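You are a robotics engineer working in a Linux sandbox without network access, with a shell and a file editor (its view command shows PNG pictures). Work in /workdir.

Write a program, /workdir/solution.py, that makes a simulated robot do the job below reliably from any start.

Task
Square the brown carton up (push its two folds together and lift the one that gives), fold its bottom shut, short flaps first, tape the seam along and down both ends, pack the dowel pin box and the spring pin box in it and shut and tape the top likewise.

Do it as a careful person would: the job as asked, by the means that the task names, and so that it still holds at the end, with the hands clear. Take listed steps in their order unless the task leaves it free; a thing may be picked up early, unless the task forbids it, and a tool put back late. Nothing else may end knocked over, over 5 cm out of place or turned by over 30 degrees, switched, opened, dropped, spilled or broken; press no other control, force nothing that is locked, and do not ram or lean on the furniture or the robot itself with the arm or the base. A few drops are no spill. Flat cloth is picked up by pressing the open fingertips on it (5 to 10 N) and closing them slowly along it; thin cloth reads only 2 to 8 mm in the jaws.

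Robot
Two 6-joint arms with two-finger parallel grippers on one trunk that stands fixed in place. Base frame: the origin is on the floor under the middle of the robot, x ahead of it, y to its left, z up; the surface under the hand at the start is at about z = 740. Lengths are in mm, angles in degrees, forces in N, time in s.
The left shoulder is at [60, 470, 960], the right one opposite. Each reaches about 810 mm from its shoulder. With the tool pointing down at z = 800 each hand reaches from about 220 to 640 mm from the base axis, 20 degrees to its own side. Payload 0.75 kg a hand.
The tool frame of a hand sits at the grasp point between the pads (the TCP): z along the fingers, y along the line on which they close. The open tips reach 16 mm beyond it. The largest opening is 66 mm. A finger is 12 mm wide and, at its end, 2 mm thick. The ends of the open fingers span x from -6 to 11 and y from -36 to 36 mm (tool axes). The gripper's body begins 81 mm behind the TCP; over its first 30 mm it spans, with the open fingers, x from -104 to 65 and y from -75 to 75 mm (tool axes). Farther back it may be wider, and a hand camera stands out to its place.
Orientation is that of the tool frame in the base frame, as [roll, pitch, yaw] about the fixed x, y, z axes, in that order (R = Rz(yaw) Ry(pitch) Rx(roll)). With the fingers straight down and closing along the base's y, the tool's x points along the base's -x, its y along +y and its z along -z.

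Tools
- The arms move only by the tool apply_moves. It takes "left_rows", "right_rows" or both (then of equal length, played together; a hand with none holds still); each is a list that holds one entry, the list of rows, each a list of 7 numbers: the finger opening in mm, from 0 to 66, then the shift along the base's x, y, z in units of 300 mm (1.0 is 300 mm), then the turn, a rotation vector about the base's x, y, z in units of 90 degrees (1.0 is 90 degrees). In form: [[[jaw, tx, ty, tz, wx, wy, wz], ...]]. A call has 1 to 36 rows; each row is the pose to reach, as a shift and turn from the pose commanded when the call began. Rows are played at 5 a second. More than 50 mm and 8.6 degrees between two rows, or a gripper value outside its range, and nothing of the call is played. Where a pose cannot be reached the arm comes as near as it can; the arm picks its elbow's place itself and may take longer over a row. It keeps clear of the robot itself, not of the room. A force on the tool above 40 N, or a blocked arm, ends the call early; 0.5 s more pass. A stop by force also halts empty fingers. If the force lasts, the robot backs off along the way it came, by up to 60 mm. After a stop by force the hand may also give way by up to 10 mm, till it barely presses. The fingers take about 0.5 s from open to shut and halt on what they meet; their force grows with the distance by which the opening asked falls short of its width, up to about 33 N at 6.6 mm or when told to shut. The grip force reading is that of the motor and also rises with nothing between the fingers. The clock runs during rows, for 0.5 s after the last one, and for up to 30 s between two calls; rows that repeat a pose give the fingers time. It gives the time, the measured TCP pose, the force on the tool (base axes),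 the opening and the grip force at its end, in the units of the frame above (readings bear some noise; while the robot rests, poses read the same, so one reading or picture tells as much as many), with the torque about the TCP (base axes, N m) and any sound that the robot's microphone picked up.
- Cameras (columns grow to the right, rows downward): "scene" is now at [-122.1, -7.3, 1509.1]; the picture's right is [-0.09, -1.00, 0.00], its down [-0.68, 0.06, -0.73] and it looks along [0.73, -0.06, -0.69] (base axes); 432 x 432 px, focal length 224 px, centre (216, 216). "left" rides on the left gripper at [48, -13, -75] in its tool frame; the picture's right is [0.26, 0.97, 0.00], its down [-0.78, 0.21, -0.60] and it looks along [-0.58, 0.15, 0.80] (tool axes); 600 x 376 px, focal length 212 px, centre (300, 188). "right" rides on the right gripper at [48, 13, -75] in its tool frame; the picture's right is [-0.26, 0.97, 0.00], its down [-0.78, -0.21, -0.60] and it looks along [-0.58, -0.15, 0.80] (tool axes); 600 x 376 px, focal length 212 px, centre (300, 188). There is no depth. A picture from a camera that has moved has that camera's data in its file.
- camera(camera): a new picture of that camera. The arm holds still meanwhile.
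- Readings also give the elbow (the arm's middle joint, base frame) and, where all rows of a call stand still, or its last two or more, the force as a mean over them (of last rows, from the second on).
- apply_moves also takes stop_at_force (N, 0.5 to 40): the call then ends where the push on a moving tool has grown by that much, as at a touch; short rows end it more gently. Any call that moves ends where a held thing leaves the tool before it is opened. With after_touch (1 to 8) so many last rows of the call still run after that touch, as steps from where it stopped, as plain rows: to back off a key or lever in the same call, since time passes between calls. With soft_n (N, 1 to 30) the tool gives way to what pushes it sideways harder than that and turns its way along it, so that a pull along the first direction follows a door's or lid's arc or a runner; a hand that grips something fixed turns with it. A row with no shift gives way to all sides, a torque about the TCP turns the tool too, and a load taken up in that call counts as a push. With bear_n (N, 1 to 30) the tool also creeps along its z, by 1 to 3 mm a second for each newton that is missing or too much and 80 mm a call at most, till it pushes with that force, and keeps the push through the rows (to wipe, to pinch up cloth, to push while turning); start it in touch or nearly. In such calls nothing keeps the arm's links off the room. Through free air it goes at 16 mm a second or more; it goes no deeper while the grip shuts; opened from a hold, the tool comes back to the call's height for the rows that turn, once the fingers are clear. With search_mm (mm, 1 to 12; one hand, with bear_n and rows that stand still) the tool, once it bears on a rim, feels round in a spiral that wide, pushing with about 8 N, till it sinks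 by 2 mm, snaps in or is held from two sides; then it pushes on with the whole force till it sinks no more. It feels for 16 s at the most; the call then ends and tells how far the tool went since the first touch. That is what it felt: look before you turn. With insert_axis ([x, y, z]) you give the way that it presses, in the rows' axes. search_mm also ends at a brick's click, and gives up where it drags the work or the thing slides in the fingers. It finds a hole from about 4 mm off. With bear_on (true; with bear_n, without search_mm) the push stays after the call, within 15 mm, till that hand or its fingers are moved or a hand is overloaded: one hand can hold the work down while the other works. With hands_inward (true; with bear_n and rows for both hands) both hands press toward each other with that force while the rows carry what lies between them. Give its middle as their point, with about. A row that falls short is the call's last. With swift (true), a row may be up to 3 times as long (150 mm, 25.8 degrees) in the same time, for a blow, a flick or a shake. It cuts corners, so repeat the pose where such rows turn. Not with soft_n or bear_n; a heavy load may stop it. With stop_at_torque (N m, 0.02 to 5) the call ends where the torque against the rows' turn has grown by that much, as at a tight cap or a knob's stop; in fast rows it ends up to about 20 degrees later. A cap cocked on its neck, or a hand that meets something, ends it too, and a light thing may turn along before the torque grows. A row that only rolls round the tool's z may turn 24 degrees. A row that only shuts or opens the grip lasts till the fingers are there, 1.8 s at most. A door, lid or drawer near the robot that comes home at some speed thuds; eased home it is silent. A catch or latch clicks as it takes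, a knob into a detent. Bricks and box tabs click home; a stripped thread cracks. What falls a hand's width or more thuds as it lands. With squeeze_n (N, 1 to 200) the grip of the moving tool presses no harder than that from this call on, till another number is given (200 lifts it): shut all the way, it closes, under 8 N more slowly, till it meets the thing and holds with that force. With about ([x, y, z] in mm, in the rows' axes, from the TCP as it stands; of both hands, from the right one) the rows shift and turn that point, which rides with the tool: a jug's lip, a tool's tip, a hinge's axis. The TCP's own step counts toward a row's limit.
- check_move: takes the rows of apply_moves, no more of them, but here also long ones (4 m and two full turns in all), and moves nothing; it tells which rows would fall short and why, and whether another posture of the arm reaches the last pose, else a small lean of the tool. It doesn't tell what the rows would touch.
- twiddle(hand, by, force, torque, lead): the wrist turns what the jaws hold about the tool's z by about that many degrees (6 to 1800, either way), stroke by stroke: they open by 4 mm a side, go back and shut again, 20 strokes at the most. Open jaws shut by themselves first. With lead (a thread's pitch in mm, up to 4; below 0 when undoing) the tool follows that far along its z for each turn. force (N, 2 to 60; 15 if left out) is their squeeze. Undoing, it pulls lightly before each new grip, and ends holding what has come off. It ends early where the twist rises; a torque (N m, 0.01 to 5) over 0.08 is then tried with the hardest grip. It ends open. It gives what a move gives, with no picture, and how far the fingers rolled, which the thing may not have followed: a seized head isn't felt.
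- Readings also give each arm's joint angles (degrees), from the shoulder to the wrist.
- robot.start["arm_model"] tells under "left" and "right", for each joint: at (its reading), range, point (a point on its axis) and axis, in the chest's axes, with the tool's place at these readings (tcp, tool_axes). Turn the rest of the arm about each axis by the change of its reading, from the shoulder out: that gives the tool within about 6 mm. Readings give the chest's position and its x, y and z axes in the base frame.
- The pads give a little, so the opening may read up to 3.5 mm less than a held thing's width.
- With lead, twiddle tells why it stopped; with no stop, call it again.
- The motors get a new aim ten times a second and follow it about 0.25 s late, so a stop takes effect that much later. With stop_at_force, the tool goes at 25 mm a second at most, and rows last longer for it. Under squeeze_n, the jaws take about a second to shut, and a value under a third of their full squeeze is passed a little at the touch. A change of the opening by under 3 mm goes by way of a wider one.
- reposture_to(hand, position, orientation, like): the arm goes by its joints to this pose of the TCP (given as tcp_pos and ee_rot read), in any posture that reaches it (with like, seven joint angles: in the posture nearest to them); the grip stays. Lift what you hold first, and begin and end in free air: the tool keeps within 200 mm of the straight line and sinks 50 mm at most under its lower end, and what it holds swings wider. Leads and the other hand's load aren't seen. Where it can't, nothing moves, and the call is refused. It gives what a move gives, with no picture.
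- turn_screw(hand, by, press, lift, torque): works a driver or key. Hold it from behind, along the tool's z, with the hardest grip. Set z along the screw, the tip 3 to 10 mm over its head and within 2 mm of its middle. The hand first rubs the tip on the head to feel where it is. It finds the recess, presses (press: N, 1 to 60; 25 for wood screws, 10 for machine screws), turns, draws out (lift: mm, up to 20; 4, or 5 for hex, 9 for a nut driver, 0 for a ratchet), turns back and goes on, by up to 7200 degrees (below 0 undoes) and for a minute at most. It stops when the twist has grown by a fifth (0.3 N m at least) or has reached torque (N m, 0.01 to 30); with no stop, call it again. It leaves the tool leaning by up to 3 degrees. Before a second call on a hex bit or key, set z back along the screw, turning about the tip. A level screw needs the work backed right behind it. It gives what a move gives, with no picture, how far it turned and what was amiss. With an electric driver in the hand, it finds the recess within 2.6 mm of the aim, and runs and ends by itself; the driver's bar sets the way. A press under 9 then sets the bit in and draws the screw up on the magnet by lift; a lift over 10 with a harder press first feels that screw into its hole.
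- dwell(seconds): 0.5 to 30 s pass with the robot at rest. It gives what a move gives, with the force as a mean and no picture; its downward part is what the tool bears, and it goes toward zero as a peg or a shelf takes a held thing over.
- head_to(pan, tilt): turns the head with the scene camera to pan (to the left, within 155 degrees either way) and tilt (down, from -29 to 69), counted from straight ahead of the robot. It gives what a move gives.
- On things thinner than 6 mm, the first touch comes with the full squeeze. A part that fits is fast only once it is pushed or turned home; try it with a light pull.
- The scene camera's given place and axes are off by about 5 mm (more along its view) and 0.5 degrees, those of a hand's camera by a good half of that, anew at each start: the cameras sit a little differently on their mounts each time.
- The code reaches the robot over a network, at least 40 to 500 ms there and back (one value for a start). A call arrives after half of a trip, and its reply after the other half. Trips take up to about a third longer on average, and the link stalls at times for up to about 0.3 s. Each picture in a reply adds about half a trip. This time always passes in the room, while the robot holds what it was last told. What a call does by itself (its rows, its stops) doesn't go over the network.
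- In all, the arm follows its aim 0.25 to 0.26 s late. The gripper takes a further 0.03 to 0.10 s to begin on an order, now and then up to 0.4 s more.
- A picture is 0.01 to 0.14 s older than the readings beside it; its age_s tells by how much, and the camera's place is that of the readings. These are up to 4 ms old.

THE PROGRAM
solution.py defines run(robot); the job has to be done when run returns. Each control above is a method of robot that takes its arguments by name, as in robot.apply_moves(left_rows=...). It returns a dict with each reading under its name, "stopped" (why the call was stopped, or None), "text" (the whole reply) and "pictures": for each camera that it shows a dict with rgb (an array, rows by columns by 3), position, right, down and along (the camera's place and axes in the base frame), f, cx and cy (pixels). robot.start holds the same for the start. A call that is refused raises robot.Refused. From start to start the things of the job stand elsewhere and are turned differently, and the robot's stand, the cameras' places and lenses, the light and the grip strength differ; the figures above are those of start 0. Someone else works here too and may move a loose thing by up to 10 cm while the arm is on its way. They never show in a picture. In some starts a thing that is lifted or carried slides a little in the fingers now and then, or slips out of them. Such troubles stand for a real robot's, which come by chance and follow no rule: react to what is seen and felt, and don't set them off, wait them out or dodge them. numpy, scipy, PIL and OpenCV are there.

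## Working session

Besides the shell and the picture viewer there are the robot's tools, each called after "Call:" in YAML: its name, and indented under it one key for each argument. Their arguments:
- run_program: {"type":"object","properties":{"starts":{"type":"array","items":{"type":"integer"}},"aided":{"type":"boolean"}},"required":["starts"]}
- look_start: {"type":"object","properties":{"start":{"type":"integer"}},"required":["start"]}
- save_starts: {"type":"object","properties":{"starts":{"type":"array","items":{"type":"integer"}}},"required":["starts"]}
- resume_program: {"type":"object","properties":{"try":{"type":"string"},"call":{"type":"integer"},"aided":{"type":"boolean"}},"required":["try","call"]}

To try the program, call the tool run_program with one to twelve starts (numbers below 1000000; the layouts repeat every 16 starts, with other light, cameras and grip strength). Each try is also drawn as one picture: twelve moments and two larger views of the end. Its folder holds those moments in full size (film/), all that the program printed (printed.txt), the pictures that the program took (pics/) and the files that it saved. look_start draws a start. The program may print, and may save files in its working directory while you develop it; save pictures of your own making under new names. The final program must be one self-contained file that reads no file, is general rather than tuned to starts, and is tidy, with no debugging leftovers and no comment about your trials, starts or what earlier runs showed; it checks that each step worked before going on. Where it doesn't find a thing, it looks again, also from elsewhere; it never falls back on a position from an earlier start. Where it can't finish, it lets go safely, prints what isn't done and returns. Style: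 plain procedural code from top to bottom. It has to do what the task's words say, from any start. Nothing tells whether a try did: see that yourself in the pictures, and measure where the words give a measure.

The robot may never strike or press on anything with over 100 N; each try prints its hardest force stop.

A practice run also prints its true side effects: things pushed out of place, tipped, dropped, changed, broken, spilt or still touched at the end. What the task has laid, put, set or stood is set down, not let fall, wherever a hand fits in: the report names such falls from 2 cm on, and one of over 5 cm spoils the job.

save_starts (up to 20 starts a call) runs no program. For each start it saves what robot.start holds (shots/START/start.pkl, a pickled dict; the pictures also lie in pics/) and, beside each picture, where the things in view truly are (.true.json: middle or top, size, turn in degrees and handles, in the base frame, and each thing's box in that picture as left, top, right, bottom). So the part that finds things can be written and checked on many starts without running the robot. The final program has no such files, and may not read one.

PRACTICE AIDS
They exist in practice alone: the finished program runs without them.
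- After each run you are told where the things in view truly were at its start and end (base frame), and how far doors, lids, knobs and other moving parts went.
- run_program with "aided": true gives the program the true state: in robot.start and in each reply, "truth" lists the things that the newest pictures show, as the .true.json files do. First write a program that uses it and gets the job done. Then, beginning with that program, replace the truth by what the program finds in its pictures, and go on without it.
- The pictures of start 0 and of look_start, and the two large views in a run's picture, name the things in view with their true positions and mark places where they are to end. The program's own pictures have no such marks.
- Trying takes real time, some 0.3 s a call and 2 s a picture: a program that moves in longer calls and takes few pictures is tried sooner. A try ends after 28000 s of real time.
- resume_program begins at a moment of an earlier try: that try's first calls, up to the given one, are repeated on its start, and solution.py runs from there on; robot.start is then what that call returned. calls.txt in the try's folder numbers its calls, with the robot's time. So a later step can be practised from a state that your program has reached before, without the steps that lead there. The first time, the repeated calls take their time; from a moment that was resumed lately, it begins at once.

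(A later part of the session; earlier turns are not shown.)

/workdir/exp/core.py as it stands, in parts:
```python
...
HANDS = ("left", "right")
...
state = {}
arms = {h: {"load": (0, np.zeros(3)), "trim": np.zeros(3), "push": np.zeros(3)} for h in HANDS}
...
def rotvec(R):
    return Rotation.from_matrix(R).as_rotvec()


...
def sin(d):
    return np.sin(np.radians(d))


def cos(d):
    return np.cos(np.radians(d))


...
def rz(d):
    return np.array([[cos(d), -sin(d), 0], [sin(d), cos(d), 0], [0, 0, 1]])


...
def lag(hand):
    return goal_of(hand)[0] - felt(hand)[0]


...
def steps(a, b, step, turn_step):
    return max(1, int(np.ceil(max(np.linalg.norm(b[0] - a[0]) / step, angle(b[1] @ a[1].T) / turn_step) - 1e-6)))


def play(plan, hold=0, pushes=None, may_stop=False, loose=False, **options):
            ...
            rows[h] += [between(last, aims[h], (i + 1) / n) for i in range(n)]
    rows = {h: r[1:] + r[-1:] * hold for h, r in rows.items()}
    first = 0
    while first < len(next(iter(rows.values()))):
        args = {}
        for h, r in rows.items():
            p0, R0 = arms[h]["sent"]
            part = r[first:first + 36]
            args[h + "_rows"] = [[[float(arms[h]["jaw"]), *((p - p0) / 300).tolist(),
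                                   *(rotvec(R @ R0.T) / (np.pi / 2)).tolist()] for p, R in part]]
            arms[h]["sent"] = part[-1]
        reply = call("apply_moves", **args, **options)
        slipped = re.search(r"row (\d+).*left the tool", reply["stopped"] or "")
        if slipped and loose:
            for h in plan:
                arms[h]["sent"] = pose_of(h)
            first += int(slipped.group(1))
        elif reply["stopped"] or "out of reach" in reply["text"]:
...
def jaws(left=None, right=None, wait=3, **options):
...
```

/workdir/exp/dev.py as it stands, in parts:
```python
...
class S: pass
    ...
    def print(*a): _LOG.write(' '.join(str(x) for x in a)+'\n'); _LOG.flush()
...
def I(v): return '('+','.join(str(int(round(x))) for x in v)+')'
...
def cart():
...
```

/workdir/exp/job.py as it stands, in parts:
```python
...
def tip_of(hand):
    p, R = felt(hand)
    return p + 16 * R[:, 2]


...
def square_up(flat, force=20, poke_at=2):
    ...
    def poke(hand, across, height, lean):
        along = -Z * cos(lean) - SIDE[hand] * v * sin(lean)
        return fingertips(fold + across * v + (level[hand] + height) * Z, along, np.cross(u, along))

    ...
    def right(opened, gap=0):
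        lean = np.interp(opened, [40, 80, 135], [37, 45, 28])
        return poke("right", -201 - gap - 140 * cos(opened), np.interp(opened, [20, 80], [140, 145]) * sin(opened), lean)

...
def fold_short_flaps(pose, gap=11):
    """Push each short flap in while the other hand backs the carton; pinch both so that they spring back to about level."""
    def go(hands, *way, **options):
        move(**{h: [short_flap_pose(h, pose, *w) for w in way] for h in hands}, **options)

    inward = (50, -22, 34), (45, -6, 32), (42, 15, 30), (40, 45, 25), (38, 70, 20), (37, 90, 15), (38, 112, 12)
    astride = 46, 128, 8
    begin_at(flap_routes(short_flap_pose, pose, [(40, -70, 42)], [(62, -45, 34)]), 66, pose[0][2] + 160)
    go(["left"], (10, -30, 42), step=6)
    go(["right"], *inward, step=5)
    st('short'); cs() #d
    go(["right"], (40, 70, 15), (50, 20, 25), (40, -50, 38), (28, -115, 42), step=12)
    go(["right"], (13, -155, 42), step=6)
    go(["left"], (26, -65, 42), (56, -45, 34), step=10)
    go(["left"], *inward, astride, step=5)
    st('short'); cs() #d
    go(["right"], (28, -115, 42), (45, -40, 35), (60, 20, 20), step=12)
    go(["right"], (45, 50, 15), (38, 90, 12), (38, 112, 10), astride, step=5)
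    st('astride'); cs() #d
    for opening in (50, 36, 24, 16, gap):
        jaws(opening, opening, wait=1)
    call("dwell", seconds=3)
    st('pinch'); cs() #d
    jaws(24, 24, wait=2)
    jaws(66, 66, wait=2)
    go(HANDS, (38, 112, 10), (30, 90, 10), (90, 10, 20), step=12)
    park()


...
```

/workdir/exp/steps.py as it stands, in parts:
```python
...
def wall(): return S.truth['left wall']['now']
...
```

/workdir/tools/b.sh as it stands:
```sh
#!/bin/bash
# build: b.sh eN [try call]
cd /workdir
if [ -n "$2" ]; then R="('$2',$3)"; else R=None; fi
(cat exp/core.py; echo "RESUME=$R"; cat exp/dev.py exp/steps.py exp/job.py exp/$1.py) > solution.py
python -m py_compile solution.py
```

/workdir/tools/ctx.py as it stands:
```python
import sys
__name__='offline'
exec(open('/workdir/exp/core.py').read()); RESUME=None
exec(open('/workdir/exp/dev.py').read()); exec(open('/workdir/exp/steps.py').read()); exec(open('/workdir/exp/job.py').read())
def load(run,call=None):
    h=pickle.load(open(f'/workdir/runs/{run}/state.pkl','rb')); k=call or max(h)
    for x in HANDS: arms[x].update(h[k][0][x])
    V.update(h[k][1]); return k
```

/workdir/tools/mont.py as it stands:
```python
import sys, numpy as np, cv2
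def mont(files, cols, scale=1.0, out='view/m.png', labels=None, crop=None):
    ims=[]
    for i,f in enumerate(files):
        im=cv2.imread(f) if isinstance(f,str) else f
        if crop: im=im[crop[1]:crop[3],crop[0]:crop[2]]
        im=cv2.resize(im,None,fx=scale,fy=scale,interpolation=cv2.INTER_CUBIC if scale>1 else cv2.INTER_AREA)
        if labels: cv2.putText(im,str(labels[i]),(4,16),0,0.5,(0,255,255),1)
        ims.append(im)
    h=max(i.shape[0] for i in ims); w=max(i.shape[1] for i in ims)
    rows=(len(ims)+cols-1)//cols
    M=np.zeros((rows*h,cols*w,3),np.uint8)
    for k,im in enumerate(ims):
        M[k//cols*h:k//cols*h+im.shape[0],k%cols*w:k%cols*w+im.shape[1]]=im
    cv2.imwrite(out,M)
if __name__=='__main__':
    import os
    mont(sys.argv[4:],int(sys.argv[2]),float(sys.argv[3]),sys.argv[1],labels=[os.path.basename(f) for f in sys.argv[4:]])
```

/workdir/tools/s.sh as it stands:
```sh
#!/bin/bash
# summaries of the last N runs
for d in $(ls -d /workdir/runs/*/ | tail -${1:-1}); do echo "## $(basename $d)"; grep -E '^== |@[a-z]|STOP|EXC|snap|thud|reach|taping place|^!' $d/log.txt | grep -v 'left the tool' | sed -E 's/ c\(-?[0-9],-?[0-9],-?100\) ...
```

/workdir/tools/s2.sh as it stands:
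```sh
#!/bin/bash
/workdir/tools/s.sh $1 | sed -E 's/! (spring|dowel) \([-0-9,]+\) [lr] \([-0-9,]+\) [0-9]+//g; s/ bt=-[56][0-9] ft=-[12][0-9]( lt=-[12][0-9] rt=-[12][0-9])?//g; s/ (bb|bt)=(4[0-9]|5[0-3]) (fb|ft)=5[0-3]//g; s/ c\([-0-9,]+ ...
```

Call:
run_program:
  starts: [7,10,12,15,8,6]
  aided: true

```text
start 7: the program ran to its end; ended at 175 s after 98 calls; force stops 0; side effects: pin carton right is still touched; pin carton left is still touched; pin carton left bottom is still touched; pin carton right bottom is still touched; picture: runs/085_start7/film.png
truly, at the start (base frame, mm): brown carton middle [318.0, 100.0, 742.0], turned -91.0 degrees; dowel pin box middle [618.0, 151.0, 757.0], turned 77.0 degrees; brown carton inside top [273.0, 100.0, 813.0], turned -91.0 degrees; spring pin box middle [618.0, -65.0, 757.0], turned -155.0 degrees; brown carton back top flap middle [402.0, -42.0, 751.0], turned to 0.0 degrees (shut 90.0, open 0.0); brown carton back wall middle [315.0, -40.0, 751.0], turned to 178.0 degrees (shut 90.0, open 0.0); red tape gun middle [415.0, 339.0, 769.0], turned 2.0 degrees; brown carton back bottom flap middle [229.0, -39.0, 751.0], turned to 0.0 degrees (shut 90.0, open 0.0); brown carton left top flap middle [401.0, 128.0, 748.0], turned to 0.0 degrees (shut 90.0, open 0.0); brown carton left wall middle [318.0, 130.0, 748.0], turned to 2.0 degrees (shut 90.0, open 0.0); brown carton front top flap middle [404.0, 98.0, 742.0], turned to 0.0 degrees (shut 90.0, open 0.0); brown carton left bottom flap middle [236.0, 131.0, 748.0], turned to 0.0 degrees (shut 90.0, open 0.0); feed roller middle [502.0, -492.0, 759.0], turned 90.0 degrees; feed roller middle [562.0, -492.0, 759.0], turned 90.0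 degrees
truly, at the end (base frame, mm): brown carton middle [266.0, -36.0, 861.0], turned -95.0 degrees; dowel pin box middle [618.0, 151.0, 757.0], turned 77.0 degrees; brown carton inside top [338.0, -42.0, 906.0], turned -95.0 degrees; spring pin box middle [618.0, -65.0, 757.0], turned -155.0 degrees; brown carton left bottom flap middle [346.0, 50.0, 873.0], turned to 167.0 degrees (shut 90.0, open 0.0); brown carton right bottom flap middle [330.0, -133.0, 875.0], turned to 160.7 degrees (shut 90.0, open 0.0); brown carton left wall middle [346.0, 58.0, 861.0], turned to 88.7 degrees (shut 90.0, open 0.0); brown carton right wall middle [329.0, -145.0, 861.0], turned to 88.7 degrees (shut 90.0, open 0.0); brown carton left top flap middle [346.0, 58.0, 779.0], turned to 0.0 degrees (shut 90.0, open 0.0); brown carton back wall middle [409.0, -51.0, 861.0], turned to 91.3 degrees (shut 90.0, open 0.0); brown carton back bottom flap middle [410.0, -51.0, 948.0], turned to -1.3 degrees (shut 90.0, open 0.0); brown carton front bottom flap middle [266.0, -36.0, 948.0], turned to 0.1 degrees (shut 90.0, open 0.0); brown carton back top flap middle [408.0, -51.0, 775.0], turned to 1.3 degrees (shut 90.0, open 0.0); brown carton front top flap middle [266.0, -36.0, 775.0], turned to -0.5 degrees (shut 90.0, open 0.0); red tape gun middle [415.0, 339.0, 769.0], turned 2.0 degrees; feed roller middle [502.0, -492.0, 759.0], turned 90.0 degrees
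truly, parts that move: brown carton back top flap turns from 90 (shut) to 0 (open) degrees: 0 at the start, -0.1 to 1.5 on the way, 1.3 at the end; brown carton back wall turns from 90 (shut) to 0 (open) degrees: 178 at the start, 45 to 178 on the way, 91.3 at the end; brown carton back bottom flap turns from 90 (shut) to 0 (open) degrees: 0 at the start, -11.1 to 0 on the way, -1.3 at the end; brown carton left top flap turns from 90 (shut) to 0 (open) degrees: 0 at the start, 0 to 0 on the way, 0 at the end; brown carton left wall turns from 90 (shut) to 0 (open) degrees: 2 at the start, 2 to 135 on the way, 88.7 at the end; brown carton front top flap turns from 90 (shut) to 0 (open) degrees: 0 at the start, -0.7 to 5.7 on the way, -0.5 at the end; brown carton left bottom flap turns from 90 (shut) to 0 (open) degrees: 0 at the start, 0 to 167.6 on the way, 167 at the end; brown carton front bottom flap turns from 90 (shut) to 0 (open) degrees: 0.2 at the start, 0.1 to 0.2 on the way, 0.1 at the end

start 10: the program ran to its end; ended at 178 s after 93 calls; force stops 0; side effects: pin carton right is still touched; pin carton left is still touched; pin carton left bottom is still touched; pin carton right bottom is still touched; picture: runs/085_start10/film.png
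truly, at the start (base frame, mm): brown carton middle [385.0, 67.0, 742.0], turned -79.0 degrees; dowel pin box middle [638.0, 197.0, 757.0], turned 149.0 degrees; brown carton inside top [341.0, 59.0, 813.0], turned -79.0 degrees; spring pin box middle [631.0, 62.0, 757.0], turned -71.0 degrees; brown carton back bottom flap middle [327.0, -87.0, 751.0], turned to 0.0 degrees (shut 90.0, open 0.0); brown carton back wall middle [411.0, -70.0, 751.0], turned to 178.0 degrees (shut 90.0, open 0.0); brown carton back top flap middle [496.0, -54.0, 751.0], turned to 0.0 degrees (shut 90.0, open 0.0); brown carton front bottom flap middle [300.0, 51.0, 742.0], turned to 0.0 degrees (shut 90.0, open 0.0); brown carton left bottom flap middle [298.0, 81.0, 748.0], turned to 0.0 degrees (shut 90.0, open 0.0); red tape gun middle [430.0, 336.0, 769.0], turned 0.0 degrees; brown carton left wall middle [379.0, 97.0, 748.0], turned to 2.0 degrees (shut 90.0, open 0.0); brown carton front top flap middle [470.0, 83.0, 742.0], turned to 0.0 degrees (shut 90.0, open 0.0); brown carton left top flap middle [460.0, 112.0, 748.0], turned to 0.0 degrees (shut 90.0, open 0.0); bronze bush middle [502.0, -436.0, 757.0], turned 90.0 degrees
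truly, at the end (base frame, mm): brown carton middle [274.0, -42.0, 862.0], turned -84.0 degrees; dowel pin box middle [638.0, 197.0, 757.0], turned 149.0 degrees; brown carton inside top [345.0, -35.0, 907.0], turned -84.0 degrees; spring pin box middle [631.0, 62.0, 757.0], turned -71.0 degrees; brown carton left bottom flap middle [336.0, 61.0, 875.0], turned to 166.5 degrees (shut 90.0, open 0.0); brown carton right bottom flap middle [354.0, -124.0, 874.0], turned to 164.2 degrees (shut 90.0, open 0.0); brown carton left wall middle [335.0, 69.0, 863.0], turned to 92.2 degrees (shut 90.0, open 0.0); brown carton right wall middle [355.0, -133.0, 861.0], turned to 92.2 degrees (shut 90.0, open 0.0); brown carton left top flap middle [335.0, 70.0, 780.0], turned to -0.0 degrees (shut 90.0, open 0.0); brown carton back wall middle [416.0, -22.0, 862.0], turned to 87.8 degrees (shut 90.0, open 0.0); brown carton back bottom flap middle [417.0, -23.0, 948.0], turned to -1.4 degrees (shut 90.0, open 0.0); brown carton front bottom flap middle [274.0, -42.0, 948.0], turned to 0.5 degrees (shut 90.0, open 0.0); brown carton back top flap middle [415.0, -22.0, 776.0], turned to 1.4 degrees (shut 90.0, open 0.0); brown carton front top flap middle [274.0, -41.0, 776.0], turned to 0.4 degrees (shut 90.0, open 0.0); red tape gun middle [430.0, 336.0, 769.0], turned 0.0 degrees; bronze bush middle [502.0, -436.0, 757.0], turned 90.0 degrees
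truly, parts that move: brown carton back bottom flap turns from 90 (shut) to 0 (open) degrees: 0 at the start, -6 to 0.1 on the way, -1.4 at the end; brown carton back wall turns from 90 (shut) to 0 (open) degrees: 178 at the start, 45 to 178 on the way, 87.8 at the end; brown carton back top flap turns from 90 (shut) to 0 (open) degrees: 0 at the start, -1 to 1.4 on the way, 1.4 at the end; brown carton front bottom flap turns from 90 (shut) to 0 (open) degrees: 0 at the start, 0 to 0.5 on the way, 0.5 at the end; brown carton left bottom flap turns from 90 (shut) to 0 (open) degrees: 0 at the start, 0 to 166.5 on the way, 166.5 at the end; brown carton left wall turns from 90 (shut) to 0 (open) degrees: 2 at the start, 2 to 135 on the way, 92.2 at the end; brown carton front top flap turns from 90 (shut) to 0 (open) degrees: 0 at the start, 0 to 4.6 on the way, 0.4 at the end; brown carton left top flap turns from 90 (shut) to 0 (open) degrees: 0 at the start, 0 to 0 on the way, -0 at the end

start 12: the program ran to its end; ended at 182 s after 97 calls; force stops 0; side effects: pin carton right is still touched; pin carton left is still touched; pin carton left bottom is still touched; pin carton right bottom is still touched; picture: runs/085_start12/film.png
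truly, at the start (base frame, mm): brown carton middle [359.0, 224.0, 742.0], turned -72.0 degrees; dowel pin box middle [608.0, 69.0, 757.0], turned 130.0 degrees; brown carton inside top [316.0, 210.0, 813.0], turned -72.0 degrees; spring pin box middle [575.0, 235.0, 757.0], turned 94.0 degrees; feed unit base middle [562.0, -590.0, 803.0], turned -90.0 degrees; bronze bush middle [502.0, -732.0, 757.0], turned 90.0 degrees; bronze bush middle [502.0, -448.0, 757.0], turned 90.0 degrees; red tape gun middle [415.0, 439.0, 769.0], turned 2.0 degrees; short sleeve middle [562.0, -732.0, 763.0], turned 90.0 degrees; feed roller middle [502.0, -392.0, 759.0], turned 90.0 degrees; feed roller middle [562.0, -788.0, 759.0], turned 90.0 degrees; feed roller middle [562.0, -392.0, 759.0], turned 90.0 degrees; toothed pulley middle [622.0, -732.0, 755.0], turned 90.0 degrees; bronze bush middle [502.0, -844.0, 757.0], turned 90.0 degrees; bronze bush middle [502.0, -336.0, 757.0], turned 90.0 degrees; roller shaft middle [682.0, -732.0, 815.0], turned 90.0 degrees
truly, at the end (base frame, mm): brown carton middle [265.0, -48.0, 861.0], turned -91.0 degrees; dowel pin box middle [608.0, 69.0, 757.0], turned 130.0 degrees; brown carton inside top [337.0, -49.0, 906.0], turned -91.0 degrees; spring pin box middle [575.0, 235.0, 757.0], turned 94.0 degrees; brown carton right bottom flap middle [335.0, -142.0, 874.0], turned to 164.5 degrees (shut 90.0, open 0.0); brown carton left bottom flap middle [339.0, 40.0, 875.0], turned to 160.3 degrees (shut 90.0, open 0.0); brown carton right wall middle [335.0, -151.0, 861.0], turned to 89.7 degrees (shut 90.0, open 0.0); brown carton left wall middle [339.0, 52.0, 862.0], turned to 89.7 degrees (shut 90.0, open 0.0); brown carton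 left top flap middle [339.0, 52.0, 779.0], turned to 0.0 degrees (shut 90.0, open 0.0); brown carton back wall middle [409.0, -51.0, 861.0], turned to 90.3 degrees (shut 90.0, open 0.0); brown carton back bottom flap middle [410.0, -51.0, 948.0], turned to -1.4 degrees (shut 90.0, open 0.0); brown carton front bottom flap middle [266.0, -48.0, 948.0], turned to 0.7 degrees (shut 90.0, open 0.0); brown carton back top flap middle [408.0, -51.0, 775.0], turned to 1.2 degrees (shut 90.0, open 0.0); brown carton front top flap middle [265.0, -48.0, 775.0], turned to -0.3 degrees (shut 90.0, open 0.0); feed roller middle [502.0, -392.0, 759.0], turned 90.0 degrees; feed roller middle [562.0, -392.0, 759.0], turned 90.0 degrees
truly, parts that move: brown carton left top flap turns from 90 (shut) to 0 (open) degrees: 0 at the start, 0 to 0 on the way, 0 at the end; brown carton left wall turns from 90 (shut) to 0 (open) degrees: 2 at the start, 2 to 131.8 on the way, 89.7 at the end; brown carton front top flap turns from 90 (shut) to 0 (open) degrees: 0 at the start, -0.3 to 5.2 on the way, -0.3 at the end; brown carton left bottom flap turns from 90 (shut) to 0 (open) degrees: 0 at the start, 0 to 160.3 on the way, 160.3 at the end; brown carton front bottom flap turns from 90 (shut) to 0 (open) degrees: 0 at the start, 0 to 1.2 on the way, 0.7 at the end; brown carton back top flap turns from 90 (shut) to 0 (open) degrees: 0 at the start, 0 to 2.1 on the way, 1.2 at the end; brown carton back wall turns from 90 (shut) to 0 (open) degrees: 178 at the start, 48.2 to 178 on the way, 90.3 at the end; brown carton back bottom flap turns from 90 (shut) to 0 (open) degrees: 0 at the start, -8.3 to 3.7 on the way, -1.4 at the end

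start 15: the program ran to its end; ended at 177 s after 93 calls; force stops 0; side effects: pin carton right is still touched; pin carton left is still touched; pin carton left bottom is still touched; pin carton right bottom is still touched; picture: runs/085_start15/film.png
truly, at the start (base frame, mm): dowel pin box middle [588.0, 194.0, 757.0], turned -9.0 degrees; brown carton inside top [343.0, 121.0, 813.0], turned -56.0 degrees; spring pin box middle [557.0, -144.0, 757.0], turned 173.0 degrees; brown carton back bottom flap middle [386.0, -18.0, 751.0], turned to 0.0 degrees (shut 90.0, open 0.0); red tape gun middle [452.0, 336.0, 769.0], turned -1.0 degrees; brown carton left top flap middle [432.0, 217.0, 748.0], turned to 0.0 degrees (shut 90.0, open 0.0); brown carton back wall middle [458.0, 30.0, 751.0], turned to 178.0 degrees (shut 90.0, open 0.0); brown carton front top flap middle [452.0, 194.0, 742.0], turned to 0.0 degrees (shut 90.0, open 0.0); brown carton left wall middle [363.0, 171.0, 748.0], turned to 2.0 degrees (shut 90.0, open 0.0); brown carton front bottom flap middle [308.0, 98.0, 742.0], turned to 0.0 degrees (shut 90.0, open 0.0); brown carton left bottom flap middle [295.0, 125.0, 748.0], turned to 0.0 degrees (shut 90.0, open 0.0); brown carton back top flap middle [530.0, 78.0, 751.0], turned to 0.0 degrees (shut 90.0, open 0.0)
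truly, at the end (base frame, mm): brown carton middle [265.0, -49.0, 861.0], turned -89.0 degrees; dowel pin box middle [588.0, 194.0, 757.0], turned -9.0 degrees; brown carton inside top [336.0, -48.0, 906.0], turned -89.0 degrees; spring pin box middle [557.0, -144.0, 757.0], turned 173.0 degrees; brown carton right bottom flap middle [338.0, -136.0, 876.0], turned to 153.7 degrees (shut 90.0, open 0.0); brown carton left bottom flap middle [335.0, 34.0, 877.0], turned to 150.1 degrees (shut 90.0, open 0.0); brown carton right wall middle [337.0, -152.0, 861.0], turned to 88.1 degrees (shut 90.0, open 0.0); brown carton left wall middle [336.0, 52.0, 861.0], turned to 88.1 degrees (shut 90.0, open 0.0); brown carton left top flap middle [336.0, 52.0, 779.0], turned to 0.0 degrees (shut 90.0, open 0.0); brown carton back wall middle [408.0, -52.0, 861.0], turned to 91.9 degrees (shut 90.0, open 0.0); brown carton back bottom flap middle [409.0, -52.0, 948.0], turned to -0.8 degrees (shut 90.0, open 0.0); brown carton front bottom flap middle [265.0, -49.0, 948.0], turned to 0.1 degrees (shut 90.0, open 0.0); brown carton back top flap middle [408.0, -52.0, 775.0], turned to 0.2 degrees (shut 90.0, open 0.0); brown carton front top flap middle [265.0, -49.0, 775.0], turned to 0.6 degrees (shut 90.0, open 0.0); red tape gun middle [452.0, 336.0, 769.0], turned -1.0 degrees; feed roller middle [502.0, -492.0, 759.0], turned 90.0 degrees
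truly, parts that move: brown carton back bottom flap turns from 90 (shut) to 0 (open) degrees: 0 at the start, -8.3 to 0 on the way, -0.8 at the end; brown carton left top flap turns from 90 (shut) to 0 (open) degrees: 0 at the start, 0 to 0 on the way, 0 at the end; brown carton back wall turns from 90 (shut) to 0 (open) degrees: 178 at the start, 45 to 178 on the way, 91.9 at the end; brown carton front top flap turns from 90 (shut) to 0 (open) degrees: 0 at the start, 0 to 3.6 on the way, 0.6 at the end; brown carton left wall turns from 90 (shut) to 0 (open) degrees: 2 at the start, 2 to 135 on the way, 88.1 at the end; brown carton front bottom flap turns from 90 (shut) to 0 (open) degrees: 0 at the start, 0 to 0.1 on the way, 0.1 at the end; brown carton left bottom flap turns from 90 (shut) to 0 (open) degrees: 0 at the start, 0 to 151.9 on the way, 150.1 at the end; brown carton back top flap turns from 90 (shut) to 0 (open) degrees: 0 at the start, -0.4 to 0.2 on the way, 0.2 at the end

start 8: the program ran to its end; ended at 172 s after 95 calls; force stops 0; side effects: pin carton right is still touched; pin carton left is still touched; pin carton left bottom is still touched; pin carton right bottom is still touched; picture: runs/085_start8/film.png
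truly, at the start (base frame, mm): dowel pin box middle [594.0, 82.0, 757.0], turned -163.0 degrees; brown carton inside top [328.0, -14.0, 813.0], turned -80.0 degrees; spring pin box middle [585.0, -167.0, 757.0], turned -99.0 degrees; brown carton back bottom flap middle [312.0, -159.0, 751.0], turned to 0.0 degrees (shut 90.0, open 0.0); brown carton back wall middle [397.0, -144.0, 751.0], turned to 178.0 degrees (shut 90.0, open 0.0); brown carton back top flap middle [482.0, -128.0, 751.0], turned to 0.0 degrees (shut 90.0, open 0.0); brown carton front bottom flap middle [287.0, -22.0, 742.0], turned to 0.0 degrees (shut 90.0, open 0.0); brown carton left bottom flap middle [286.0, 9.0, 748.0], turned to 0.0 degrees (shut 90.0, open 0.0); brown carton left wall middle [367.0, 23.0, 748.0], turned to 2.0 degrees (shut 90.0, open 0.0); brown carton front top flap middle [457.0, 9.0, 742.0], turned to 0.0 degrees (shut 90.0, open 0.0); brown carton left top flap middle [448.0, 38.0, 748.0], turned to 0.0 degrees (shut 90.0, open 0.0)
truly, at the end (base frame, mm): brown carton middle [272.0, -21.0, 861.0], turned -96.0 degrees; brown carton inside top [343.0, -29.0, 906.0], turned -96.0 degrees; spring pin box middle [585.0, -167.0, 757.0], turned -99.0 degrees; brown carton left bottom flap middle [353.0, 57.0, 875.0], turned to 157.9 degrees (shut 90.0, open 0.0); brown carton right bottom flap middle [334.0, -117.0, 876.0], turned to 154.5 degrees (shut 90.0, open 0.0); brown carton left wall middle [355.0, 70.0, 861.0], turned to 88.3 degrees (shut 90.0, open 0.0); brown carton right wall middle [332.0, -132.0, 862.0], turned to 88.3 degrees (shut 90.0, open 0.0); brown carton left top flap middle [355.0, 70.0, 779.0], turned to -0.0 degrees (shut 90.0,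 open 0.0); brown carton back wall middle [414.0, -41.0, 862.0], turned to 91.7 degrees (shut 90.0, open 0.0); brown carton back bottom flap middle [415.0, -41.0, 948.0], turned to -1.4 degrees (shut 90.0, open 0.0); brown carton front bottom flap middle [272.0, -21.0, 948.0], turned to 0.1 degrees (shut 90.0, open 0.0); brown carton back top flap middle [414.0, -41.0, 775.0], turned to 1.1 degrees (shut 90.0, open 0.0); brown carton front top flap middle [272.0, -21.0, 775.0], turned to 0.3 degrees (shut 90.0, open 0.0); red tape gun middle [440.0, 243.0, 769.0], turned 1.0 degrees
truly, parts that move: brown carton back bottom flap turns from 90 (shut) to 0 (open) degrees: 0 at the start, -9.9 to 0.1 on the way, -1.4 at the end; brown carton back wall turns from 90 (shut) to 0 (open) degrees: 178 at the start, 45 to 178 on the way, 91.7 at the end; brown carton back top flap turns from 90 (shut) to 0 (open) degrees: 0 at the start, -0.1 to 1.4 on the way, 1.1 at the end; brown carton front bottom flap turns from 90 (shut) to 0 (open) degrees: 0 at the start, 0 to 0.2 on the way, 0.1 at the end; brown carton left bottom flap turns from 90 (shut) to 0 (open) degrees: 0 at the start, 0 to 158.3 on the way, 157.9 at the end; brown carton left wall turns from 90 (shut) to 0 (open) degrees: 2 at the start, 2 to 135 on the way, 88.3 at the end; brown carton front top flap turns from 90 (shut) to 0 (open) degrees: 0 at the start, 0 to 4.6 on the way, 0.3 at the end; brown carton left top flap turns from 90 (shut) to 0 (open) degrees: 0 at the start, 0 to 0 on the way, -0 at the end

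start 6: the program ran to its end; ended at 134 s after 78 calls; force stops 0; side effects: none; picture: runs/085_start6/film.png
truly, at the start (base frame, mm): brown carton middle [347.0, -42.0, 742.0], turned -62.0 degrees; dowel pin box middle [590.0, 51.0, 757.0], turned -166.0 degrees; brown carton inside top [308.0, -63.0, 813.0], turned -62.0 degrees; spring pin box middle [637.0, -62.0, 757.0], turned -169.0 degrees; brown carton back bottom flap middle [337.0, -206.0, 751.0], turned to 0.0 degrees (shut 90.0, open 0.0); brown carton back wall middle [413.0, -165.0, 751.0], turned to 178.0 degrees (shut 90.0, open 0.0); brown carton back top flap middle [489.0, -124.0, 751.0], turned to 0.0 degrees (shut 90.0, open 0.0); brown carton front bottom flap middle [271.0, -82.0, 742.0], turned to 0.0 degrees (shut 90.0, open 0.0); brown carton left bottom flap middle [260.0, -54.0, 748.0], turned to 0.0 degrees (shut 90.0, open 0.0); brown carton left wall middle [333.0, -15.0, 748.0], turned to 2.0 degrees (shut 90.0, open 0.0); brown carton front top flap middle [423.0, -1.0, 742.0], turned to 0.0 degrees (shut 90.0, open 0.0); brown carton left top flap middle [405.0, 24.0, 748.0], turned to 0.0 degrees (shut 90.0, open 0.0); red tape gun middle [415.0, 239.0, 769.0], turned 2.0 degrees; bronze bush middle [502.0, -536.0, 757.0], turned 90.0 degrees
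truly, at the end (base frame, mm): brown carton middle [317.0, 94.0, 742.0], turned -88.0 degrees; dowel pin box middle [590.0, 51.0, 757.0], turned -166.0 degrees; brown carton inside top [273.0, 92.0, 813.0], turned -88.0 degrees; spring pin box middle [637.0, -62.0, 757.0], turned -169.0 degrees; brown carton back top flap middle [409.0, -35.0, 790.0], turned to 0.1 degrees (shut 90.0, open 0.0); brown carton back wall middle [323.0, -38.0, 790.0], turned to 161.5 degrees (shut 90.0, open 0.0); red tape gun middle [415.0, 239.0, 769.0], turned 2.0 degrees; brown carton left top flap middle [398.0, 132.0, 768.0], turned to 0.0 degrees (shut 90.0, open 0.0)
truly, parts that move: brown carton back bottom flap turns from 90 (shut) to 0 (open) degrees: 0 at the start, 0 to 0.1 on the way, 0.1 at the end; brown carton back wall turns from 90 (shut) to 0 (open) degrees: 178 at the start, 113.3 to 178 on the way, 161.5 at the end; brown carton back top flap turns from 90 (shut) to 0 (open) degrees: 0 at the start, 0 to 0.1 on the way, 0.1 at the end; brown carton front bottom flap turns from 90 (shut) to 0 (open) degrees: 0 at the start, 0 to 0.3 on the way, 0.2 at the end; brown carton left bottom flap turns from 90 (shut) to 0 (open) degrees: 0 at the start, 0 to 0 on the way, 0 at the end; brown carton left wall turns from 90 (shut) to 0 (open) degrees: 2 at the start, 2 to 66.7 on the way, 18.5 at the end; brown carton front top flap turns from 90 (shut) to 0 (open) degrees: 0 at the start, 0 to 0.4 on the way, 0.4 at the end; brown carton left top flap turns from 90 (shut) to 0 (open) degrees: 0 at the start, 0 to 0 on the way, 0 at the end
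```

```bash
cd /workdir && tools/s2.sh 6; cat > tools/lat.sh <<'E'
#!/bin/bash
for d in /workdir/runs/$1*; do grep -E '^\[[0-9]+\] \((-86, -2,|-35|5, -8|45, -8|76, -8|100, -8|102, -42)' $d/log.txt | sed -E 's/.*true\((-?[0-9]+),(-?[0-9]+),(-?[0-9]+)\).* gz\((-?[0-9]+).*/\1:\2\/\4/' | tr '\n' ' '; echo; done
E
chmod +x tools/lat.sh; tools/lat.sh 085
```

```text
## 085_start10
|0@0 398,-2:-19 th2 349,-116:-1 th2 |1@19 343,-58:-7 |2@55 341,-36:-10 th85 |3@75 
## 085_start12
|0@0 381,158:-31 th2 349,-116:-3 th2 |1@21 349,-46:-4 th86 |2@58 333,-55:3 th84 |3@78 
## 085_start15
|0@0 419,88:-56 th2 346,-122:0 th2 |1@19 344,-58:0 |2@56 338,-50:2 |3@76 
## 085_start6
|0@0 380,-103:-47 th2 350,-135:3 th2 |1@19 349,-132:3 th3 320,28:-4 th18 EXC run:try: main() | main:if wall()>45: break | wall:def wall(): return S.truth['left wall']['now'] KeyError: 'left wall' 
## 085_start7
|0@0 316,30:2 th2 346,-117:0 th2 |1@20 341,-50:1 |2@57 333,-42:8 |3@78 
## 085_start8
|0@0 384,-75:-18 th2 348,-125:0 th2 |1@21 337,-62:1 |2@56 339,-33:6 |3@77 
```

```bash
cd /workdir; tail -4 runs/085_start15/log.txt | cut -c1-330; echo; awk '/== 1/,/== 2/' runs/085_start6/log.txt | cut -c1-170 | head -24
```

```text
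[89] astride: L (348,48,897) d(1,-2,6) F(-4,6,3) R (346,-149,896) d(1,2,5) F(-6,-8,4)
      C(336,-49,861) a(1,100,0) c(0,0,-100) th88 lb=119 rb=126
   [93] STOP stopped in row 2 (left hand): the held thing left the tool; the commanded pose is now the 
EXC jaws:return play({h: [arms[h]["q"]] for h in hands}, wait, **opti | play:ok=_play(*a,**k); mark(); return ok | play:raise Trouble(reply["stopped"] or "a pose was out of reach") <run_path>.Trouble: stopped in row 2 (left hand): the held thing left the tool; the commanded pose is now the measured one

== 1 square @19
[30] push (742,743): L (360,50,754) d(6,4,0) F(-6,31,9) R (351,-320,761) d(4,-5,0) F(0,-26,-2)
   span 351 348 2.0
     @tube C(349,-132,747) a(3,100,0) c(100,-3,0) th3 
[52] push (742,743): L (361,52,755) d(5,5,0) F(-7,36,6) R (348,-317,760) d(5,-4,0) F(-3,-30,2)
   span 350 332 37.5
[61] arc wall 44.2: L (352,56,761) d(-4,2,-5) F(-1,2,1) R (348,-134,896) d(-2,3,0) F(-7,-7,2)
[69] arc 141 wall 25.3 h 84: R (348,-61,842) d(-4,1,-7) F(-5,-8,3)
     @tube C(320,28,766) a(-4,100,0) c(100,4,0) th18 
EXC run:try: main() | main:if wall()>45: break | wall:def wall(): return S.truth['left wall']['now'] KeyError: 'left wall'
```

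```bash
cd /workdir && for d in runs/08[0-5]*; do grep -A1 -E '^\[[0-9]+\] push' $d/log.txt | grep -v '^--' | paste - - | sed -E "s/^\[[0-9]+\] push/$(basename $d | sed 's/_start/_/')/; s/ +/ /g; s/ F\([-0-9]+,([-0-9]+),([-0-9]+)\)/ F\1,\2/g; s/ ([LR]) \([0-9]+,[-0-9]+,([0-9]+)\)/ \1\2/g" | cut -c1-110; done | sort -k2,2 | awk '{print}' | head -50
```

```text
082_3 (737,736): L751 d(1,-1,1) F27,6 R756 d(2,1,2) F-19,0	 span 340 325 35.4
083_3 (737,736): L752 d(1,-1,2) F25,6 R756 d(2,1,2) F-17,5	 span 339 324 35.5
080_12 (737,745): L751 d(3,-1,2) F24,7 R764 d(2,1,1) F-18,-2	 span 340 326 36.1
082_12 (737,745): L751 d(2,0,1) F25,5 R765 d(3,1,2) F-18,0	 span 341 326 35.9
083_12 (737,745): L752 d(2,-1,2) F26,5 R765 d(2,1,2) F-18,0	 span 340 326 36.2
084_12 (737,745): L751 d(3,-1,2) F28,6 R765 d(3,2,2) F-17,0	 span 340 326 36.2
085_12 (737,745): L752 d(2,-1,2) F25,6 R765 d(4,1,2) F-17,0	 span 340 327 36.4
081_3 (738,736): L752 d(2,-1,2) F27,6 R756 d(2,2,2) F-18,0	 span 339 323 36.5
082_15 (739,740): L753 d(3,1,1) F29,7 R760 d(4,0,2) F-20,1	 span 343 327 35.6
083_15 (740,740): L753 d(2,0,0) F26,7 R759 d(3,-1,2) F-22,0	 span 342 327 35.3
084_15 (740,740): L753 d(2,0,1) F27,6 R760 d(3,0,2) F-19,2	 span 343 327 35.8
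085_15 (740,740): L752 d(2,1,0) F28,6 R760 d(3,1,3) F-20,1	 span 342 328 35.5
082_1 (742,734): L755 d(1,0,1) F29,8 R754 d(2,-1,1) F-20,-3	 span 342 326 36.0
080_1 (742,735): L757 d(1,-1,1) F26,5 R753 d(0,0,1) F-20,-4	 span 342 326 35.4
081_1 (742,735): L757 d(1,1,2) F26,5 R753 d(-1,1,0) F-17,-3	 span 342 325 35.7
083_1 (742,735): L756 d(1,-1,1) F33,9 R752 d(0,0,1) F-24,-3	 span 342 340 2.0
083_1 (742,735): L756 d(1,0,1) F26,7 R752 d(0,0,0) F-19,-4	 span 343 341 2.0
083_1 (742,735): L756 d(2,1,1) F34,6 R754 d(-1,1,0) F-22,-3	 span 343 326 35.5
084_1 (742,735): L756 d(0,0,2) F23,6 R752 d(0,-1,0) F-19,-2	 span 343 326 35.9
080_2 (742,741): L757 d(2,-4,2) F23,6 R760 d(3,0,2) F-18,0	 span 338 322 37.1
085_6 (742,743): L754 d(6,4,0) F31,9 R761 d(4,-5,0) F-26,-2	 span 351 348 2.0
085_6 (742,743): L755 d(5,5,0) F36,6 R760 d(5,-4,0) F-30,2	 span 350 332 37.5
080_10 (743,737): L757 d(3,3,1) F28,9 R756 d(3,-1,2) F-20,-1	 span 346 328 36.6
081_10 (743,737): L756 d(3,2,1) F30,8 R755 d(3,-2,0) F-21,0	 span 346 343 2.0
082_10 (743,737): L757 d(4,2,1) F30,8 R756 d(4,-2,1) F-22,1	 span 346 327 36.9
083_10 (743,737): L756 d(3,2,1) F29,10 R755 d(3,-1,1) F-21,0	 span 345 327 37.0
084_10 (743,737): L756 d(4,2,1) F31,8 R756 d(5,-2,1) F-21,5	 span 346 328 36.9
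085_10 (743,737): L756 d(3,2,1) F29,10 R755 d(3,-1,1) F-21,0	 span 346 328 36.3
080_5 (743,743): L758 d(1,1,1) F25,6 R762 d(1,2,1) F-18,0	 span 341 326 35.4
081_5 (743,743): L758 d(2,0,2) F25,6 R761 d(0,0,0) F-18,-2	 span 341 326 35.0
082_9 (744,740): L758 d(4,1,1) F27,7 R760 d(3,-2,2) F-23,-1	 span 345 328 36.1
083_9 (744,740): L758 d(4,3,0) F28,8 R759 d(3,-1,2) F-18,2	 span 346 329 34.8
084_9 (744,740): L758 d(4,2,0) F28,8 R759 d(2,-2,1) F-21,0	 span 346 329 34.8
080_9 (745,740): L758 d(4,2,0) F28,8 R759 d(3,-2,2) F-21,3	 span 346 329 35.4
084_7 (745,740): L760 d(1,-2,2) F24,8 R760 d(4,1,2) F-18,0	 span 339 322 36.7
085_7 (745,741): L760 d(2,-2,2) F26,9 R760 d(3,1,1) F-19,0	 span 340 323 36.8
085_8 (750,740): L764 d(2,1,1) F30,7 R758 d(4,0,1) F-21,0	 span 344 326 37.0
```

```bash
cd /workdir && ls runs/085_start6/film; python tools/mont.py view/a.png 3 0.55 runs/085_start6/film/*{08,09,10}*
```

```text
00_0s.png
01_10s.png
02_24s.png
03_38s.png
04_50s.png
05_62s.png
06_68s.png
07_81s.png
08_93s.png
09_111s.png
10_128s.png
11_134s.png
```

View /workdir/view/a.png

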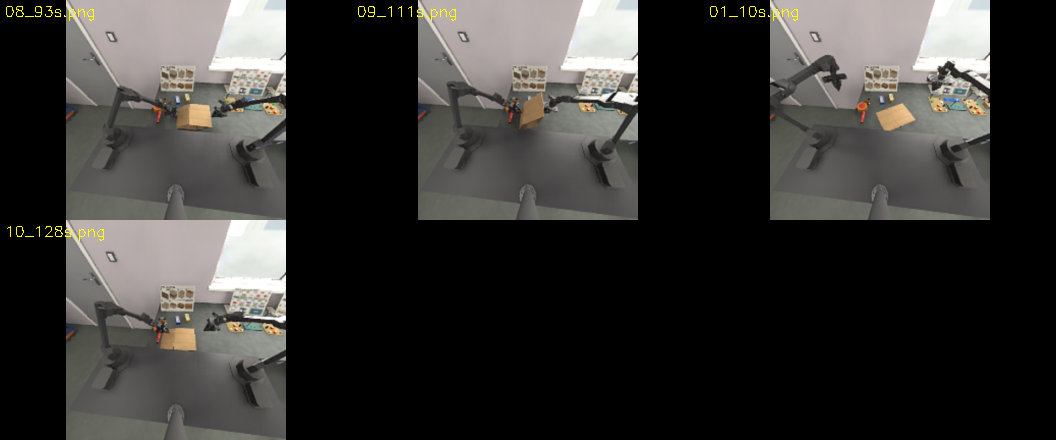

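```bash
cd /workdir && cat > tools/sq.py <<'E'
exec(open('/workdir/tools/ctx.py').read())
import glob
d=sorted(glob.glob(f'/workdir/runs/{sys.argv[1]}*'))[-1]; D=pickle.load(open(d+'/reads.pkl','rb')); Hs=pickle.load(open(d+'/state.pkl','rb'))
for k in range(int(sys.argv[2]),int(sys.argv[3])+1):
    r=D.get(k)
    if not r or 'left_tcp_pos' not in r: continue
    state['reading']=r; S.truth=r['truth']
    for h in HANDS: arms[h].update(Hs[k][0][h])
    p,R,th=cart(); 
    if R[1,0]<0: R=R@rz(180)
    b=R[:,1] if R[2,1]>0 else -R[:,1]; a=R[:,0]; dd=-a*cos(th)+b*sin(th)
    A=p+100*a-70*dd; C=p-100*a+70*dd
    print(k,f'th{th:.0f} tilt{-np.degrees(np.arcsin(a[2])):.0f} A',I(A),'Ltip-A',I(tip_of('left')-A),'C',I(C),'Rtip-C',I(tip_of('right')-C),'lag',I(lag('left')),I(lag('right')))
E
python tools/sq.py 085_start6 51 61; python tools/sq.py 085_start6 29 34;  python tools/sq.py 085_start15 30 39
```

```text
51 th3 tilt-0 A (356,38,744) Ltip-A (1,5,-2) C (345,-301,750) Rtip-C (1,-6,-4) lag (-2,-5,0) (-2,4,0)
52 th3 tilt0 A (360,39,744) Ltip-A (1,4,-2) C (347,-301,751) Rtip-C (1,-6,-4) lag (-5,-5,0) (-5,4,0)
53 th10 tilt0 A (360,38,744) Ltip-A (1,5,-2) C (345,-299,769) Rtip-C (1,-6,-4) lag (-6,-5,0) (-2,3,-1)
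54 th17 tilt0 A (360,38,744) Ltip-A (1,5,-2) C (343,-295,785) Rtip-C (1,-5,-3) lag (-6,-4,0) (0,3,-1)
55 th27 tilt0 A (361,37,744) Ltip-A (1,4,-2) C (346,-287,807) Rtip-C (0,-6,-2) lag (-6,-3,0) (-2,2,-3)
56 th38 tilt-0 A (361,37,744) Ltip-A (2,5,-2) C (348,-274,829) Rtip-C (0,-5,-1) lag (-7,-3,0) (-3,1,-4)
57 th51 tilt-0 A (353,37,745) Ltip-A (2,4,-1) C (348,-252,851) Rtip-C (0,-5,0) lag (0,-2,3) (-2,-1,-4)
58 th67 tilt-2 A (349,35,752) Ltip-A (4,4,-1) C (345,-226,870) Rtip-C (0,-5,-2) lag (3,2,0) (1,-3,-1)
59 th47 tilt19 A (348,35,756) Ltip-A (5,4,2) C (337,-212,948) Rtip-C (8,17,-62) lag (3,3,-2) (2,-4,-3)
60 th47 tilt27 A (348,37,754) Ltip-A (5,4,1) C (335,-182,977) Rtip-C (14,20,-88) lag (3,0,1) (-1,-2,-1)
61 th44 tilt44 A (347,39,749) Ltip-A (5,5,2) C (332,-109,1028) Rtip-C (16,-15,-145) lag (4,-2,5) (2,-3,0)
29 th2 tilt-0 A (356,37,744) Ltip-A (3,4,-2) C (347,-303,748) Rtip-C (3,-7,-1) lag (-4,-4,0) (-2,5,0)
30 th2 tilt-0 A (357,37,744) Ltip-A (2,4,-2) C (349,-303,749) Rtip-C (3,-7,-1) lag (-6,-4,0) (-4,5,0)
31 th2 tilt3 A (358,36,744) Ltip-A (3,5,-2) C (344,-303,764) Rtip-C (3,-6,0) lag (-6,-4,0) (1,6,2)
32 th2 tilt5 A (358,36,744) Ltip-A (3,4,-3) C (345,-302,779) Rtip-C (2,-6,0) lag (-7,-3,0) (1,8,3)
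33 th2 tilt9 A (360,37,744) Ltip-A (3,4,-2) C (350,-298,801) Rtip-C (2,-5,0) lag (-9,-4,0) (-4,11,1)
34 th2 tilt12 A (362,39,744) Ltip-A (3,4,-2) C (354,-292,822) Rtip-C (2,-4,1) lag (-10,-5,0) (-7,16,1)
30 th2 tilt0 A (346,48,744) Ltip-A (1,16,-4) C (345,-292,749) Rtip-C (0,-15,-4) lag (0,1,0) (1,-2,-1)
31 th2 tilt0 A (347,49,744) Ltip-A (1,2,-4) C (345,-291,749) Rtip-C (3,-2,-3) lag (-1,-1,0) (-1,0,-1)
32 th2 tilt0 A (347,49,744) Ltip-A (2,1,-4) C (346,-291,749) Rtip-C (3,-1,-2) lag (-2,-1,0) (-2,-1,-3)
33 th8 tilt-0 A (348,49,744) Ltip-A (2,1,-4) C (344,-290,764) Rtip-C (4,-1,-2) lag (-3,-1,0) (-1,0,-1)
34 th15 tilt-0 A (348,48,744) Ltip-A (3,1,-4) C (342,-287,780) Rtip-C (3,-1,-1) lag (-3,0,-1) (2,0,-1)
35 th25 tilt0 A (348,48,744) Ltip-A (3,1,-3) C (344,-279,803) Rtip-C (4,-2,-1) lag (-4,0,-1) (-1,1,-3)
36 th36 tilt-0 A (347,47,744) Ltip-A (4,2,-4) C (346,-267,825) Rtip-C (4,-1,-1) lag (-3,0,-1) (-2,1,-3)
37 th49 tilt-1 A (343,48,746) Ltip-A (3,1,-3) C (345,-245,848) Rtip-C (4,-1,0) lag (1,1,2) (-2,-2,-4)
38 th65 tilt-3 A (344,47,754) Ltip-A (3,1,-4) C (344,-219,867) Rtip-C (4,-1,0) lag (0,3,-2) (0,-3,-3)
39 th80 tilt-4 A (342,47,761) Ltip-A (3,1,-5) C (343,-185,883) Rtip-C (3,-1,1) lag (1,4,-2) (1,-4,-5)
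```

```bash
cd /workdir && python - <<'E'
s=open('exp/job.py').read()
def rep(a,b,n=1):
    global s
    assert s.count(a)>=1,a
    s=s.replace(a,b)
rep('''        lean = np.interp(opened, [40, 80, 135], [37, 45, 28])
        return poke("right", -201 - gap - 140 * cos(opened), np.interp(opened, [20, 80], [140, 145]) * sin(opened), lean)''','''        lean = np.interp(opened, [25, 55], [37, 27])
        return poke("right", -201 - gap - 140 * cos(opened), np.interp(opened, [75, 105], [140, 145]) * sin(opened), lean)''')
rep('''        jaws(opening, opening, wait=1)''','''        jaws(opening, opening, wait=1, loose=True)''')
rep('''    jaws(24, 24, wait=2)
    jaws(66, 66, wait=2)''','''    jaws(24, 24, wait=2, loose=True)
    jaws(66, 66, wait=2, loose=True)''')
open('exp/job.py','w').write(s)
s=open('exp/core.py').read()
rep('''*((p - p0) / 300).tolist(),
                                   *(rotvec(R @ R0.T) / (np.pi / 2)).tolist()]''','''*((p - p0) / 300).round(6).tolist(),
                                   *(rotvec(R @ R0.T) / (np.pi / 2)).round(6).tolist()]''')
open('exp/core.py','w').write(s)
s=open('exp/steps.py').read()
rep("def wall(): return S.truth['left wall']['now']","def wall(): return cart()[2]")
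open('exp/steps.py','w').write(s)
E
tools/b.sh m1
```

```text
(no output)
```

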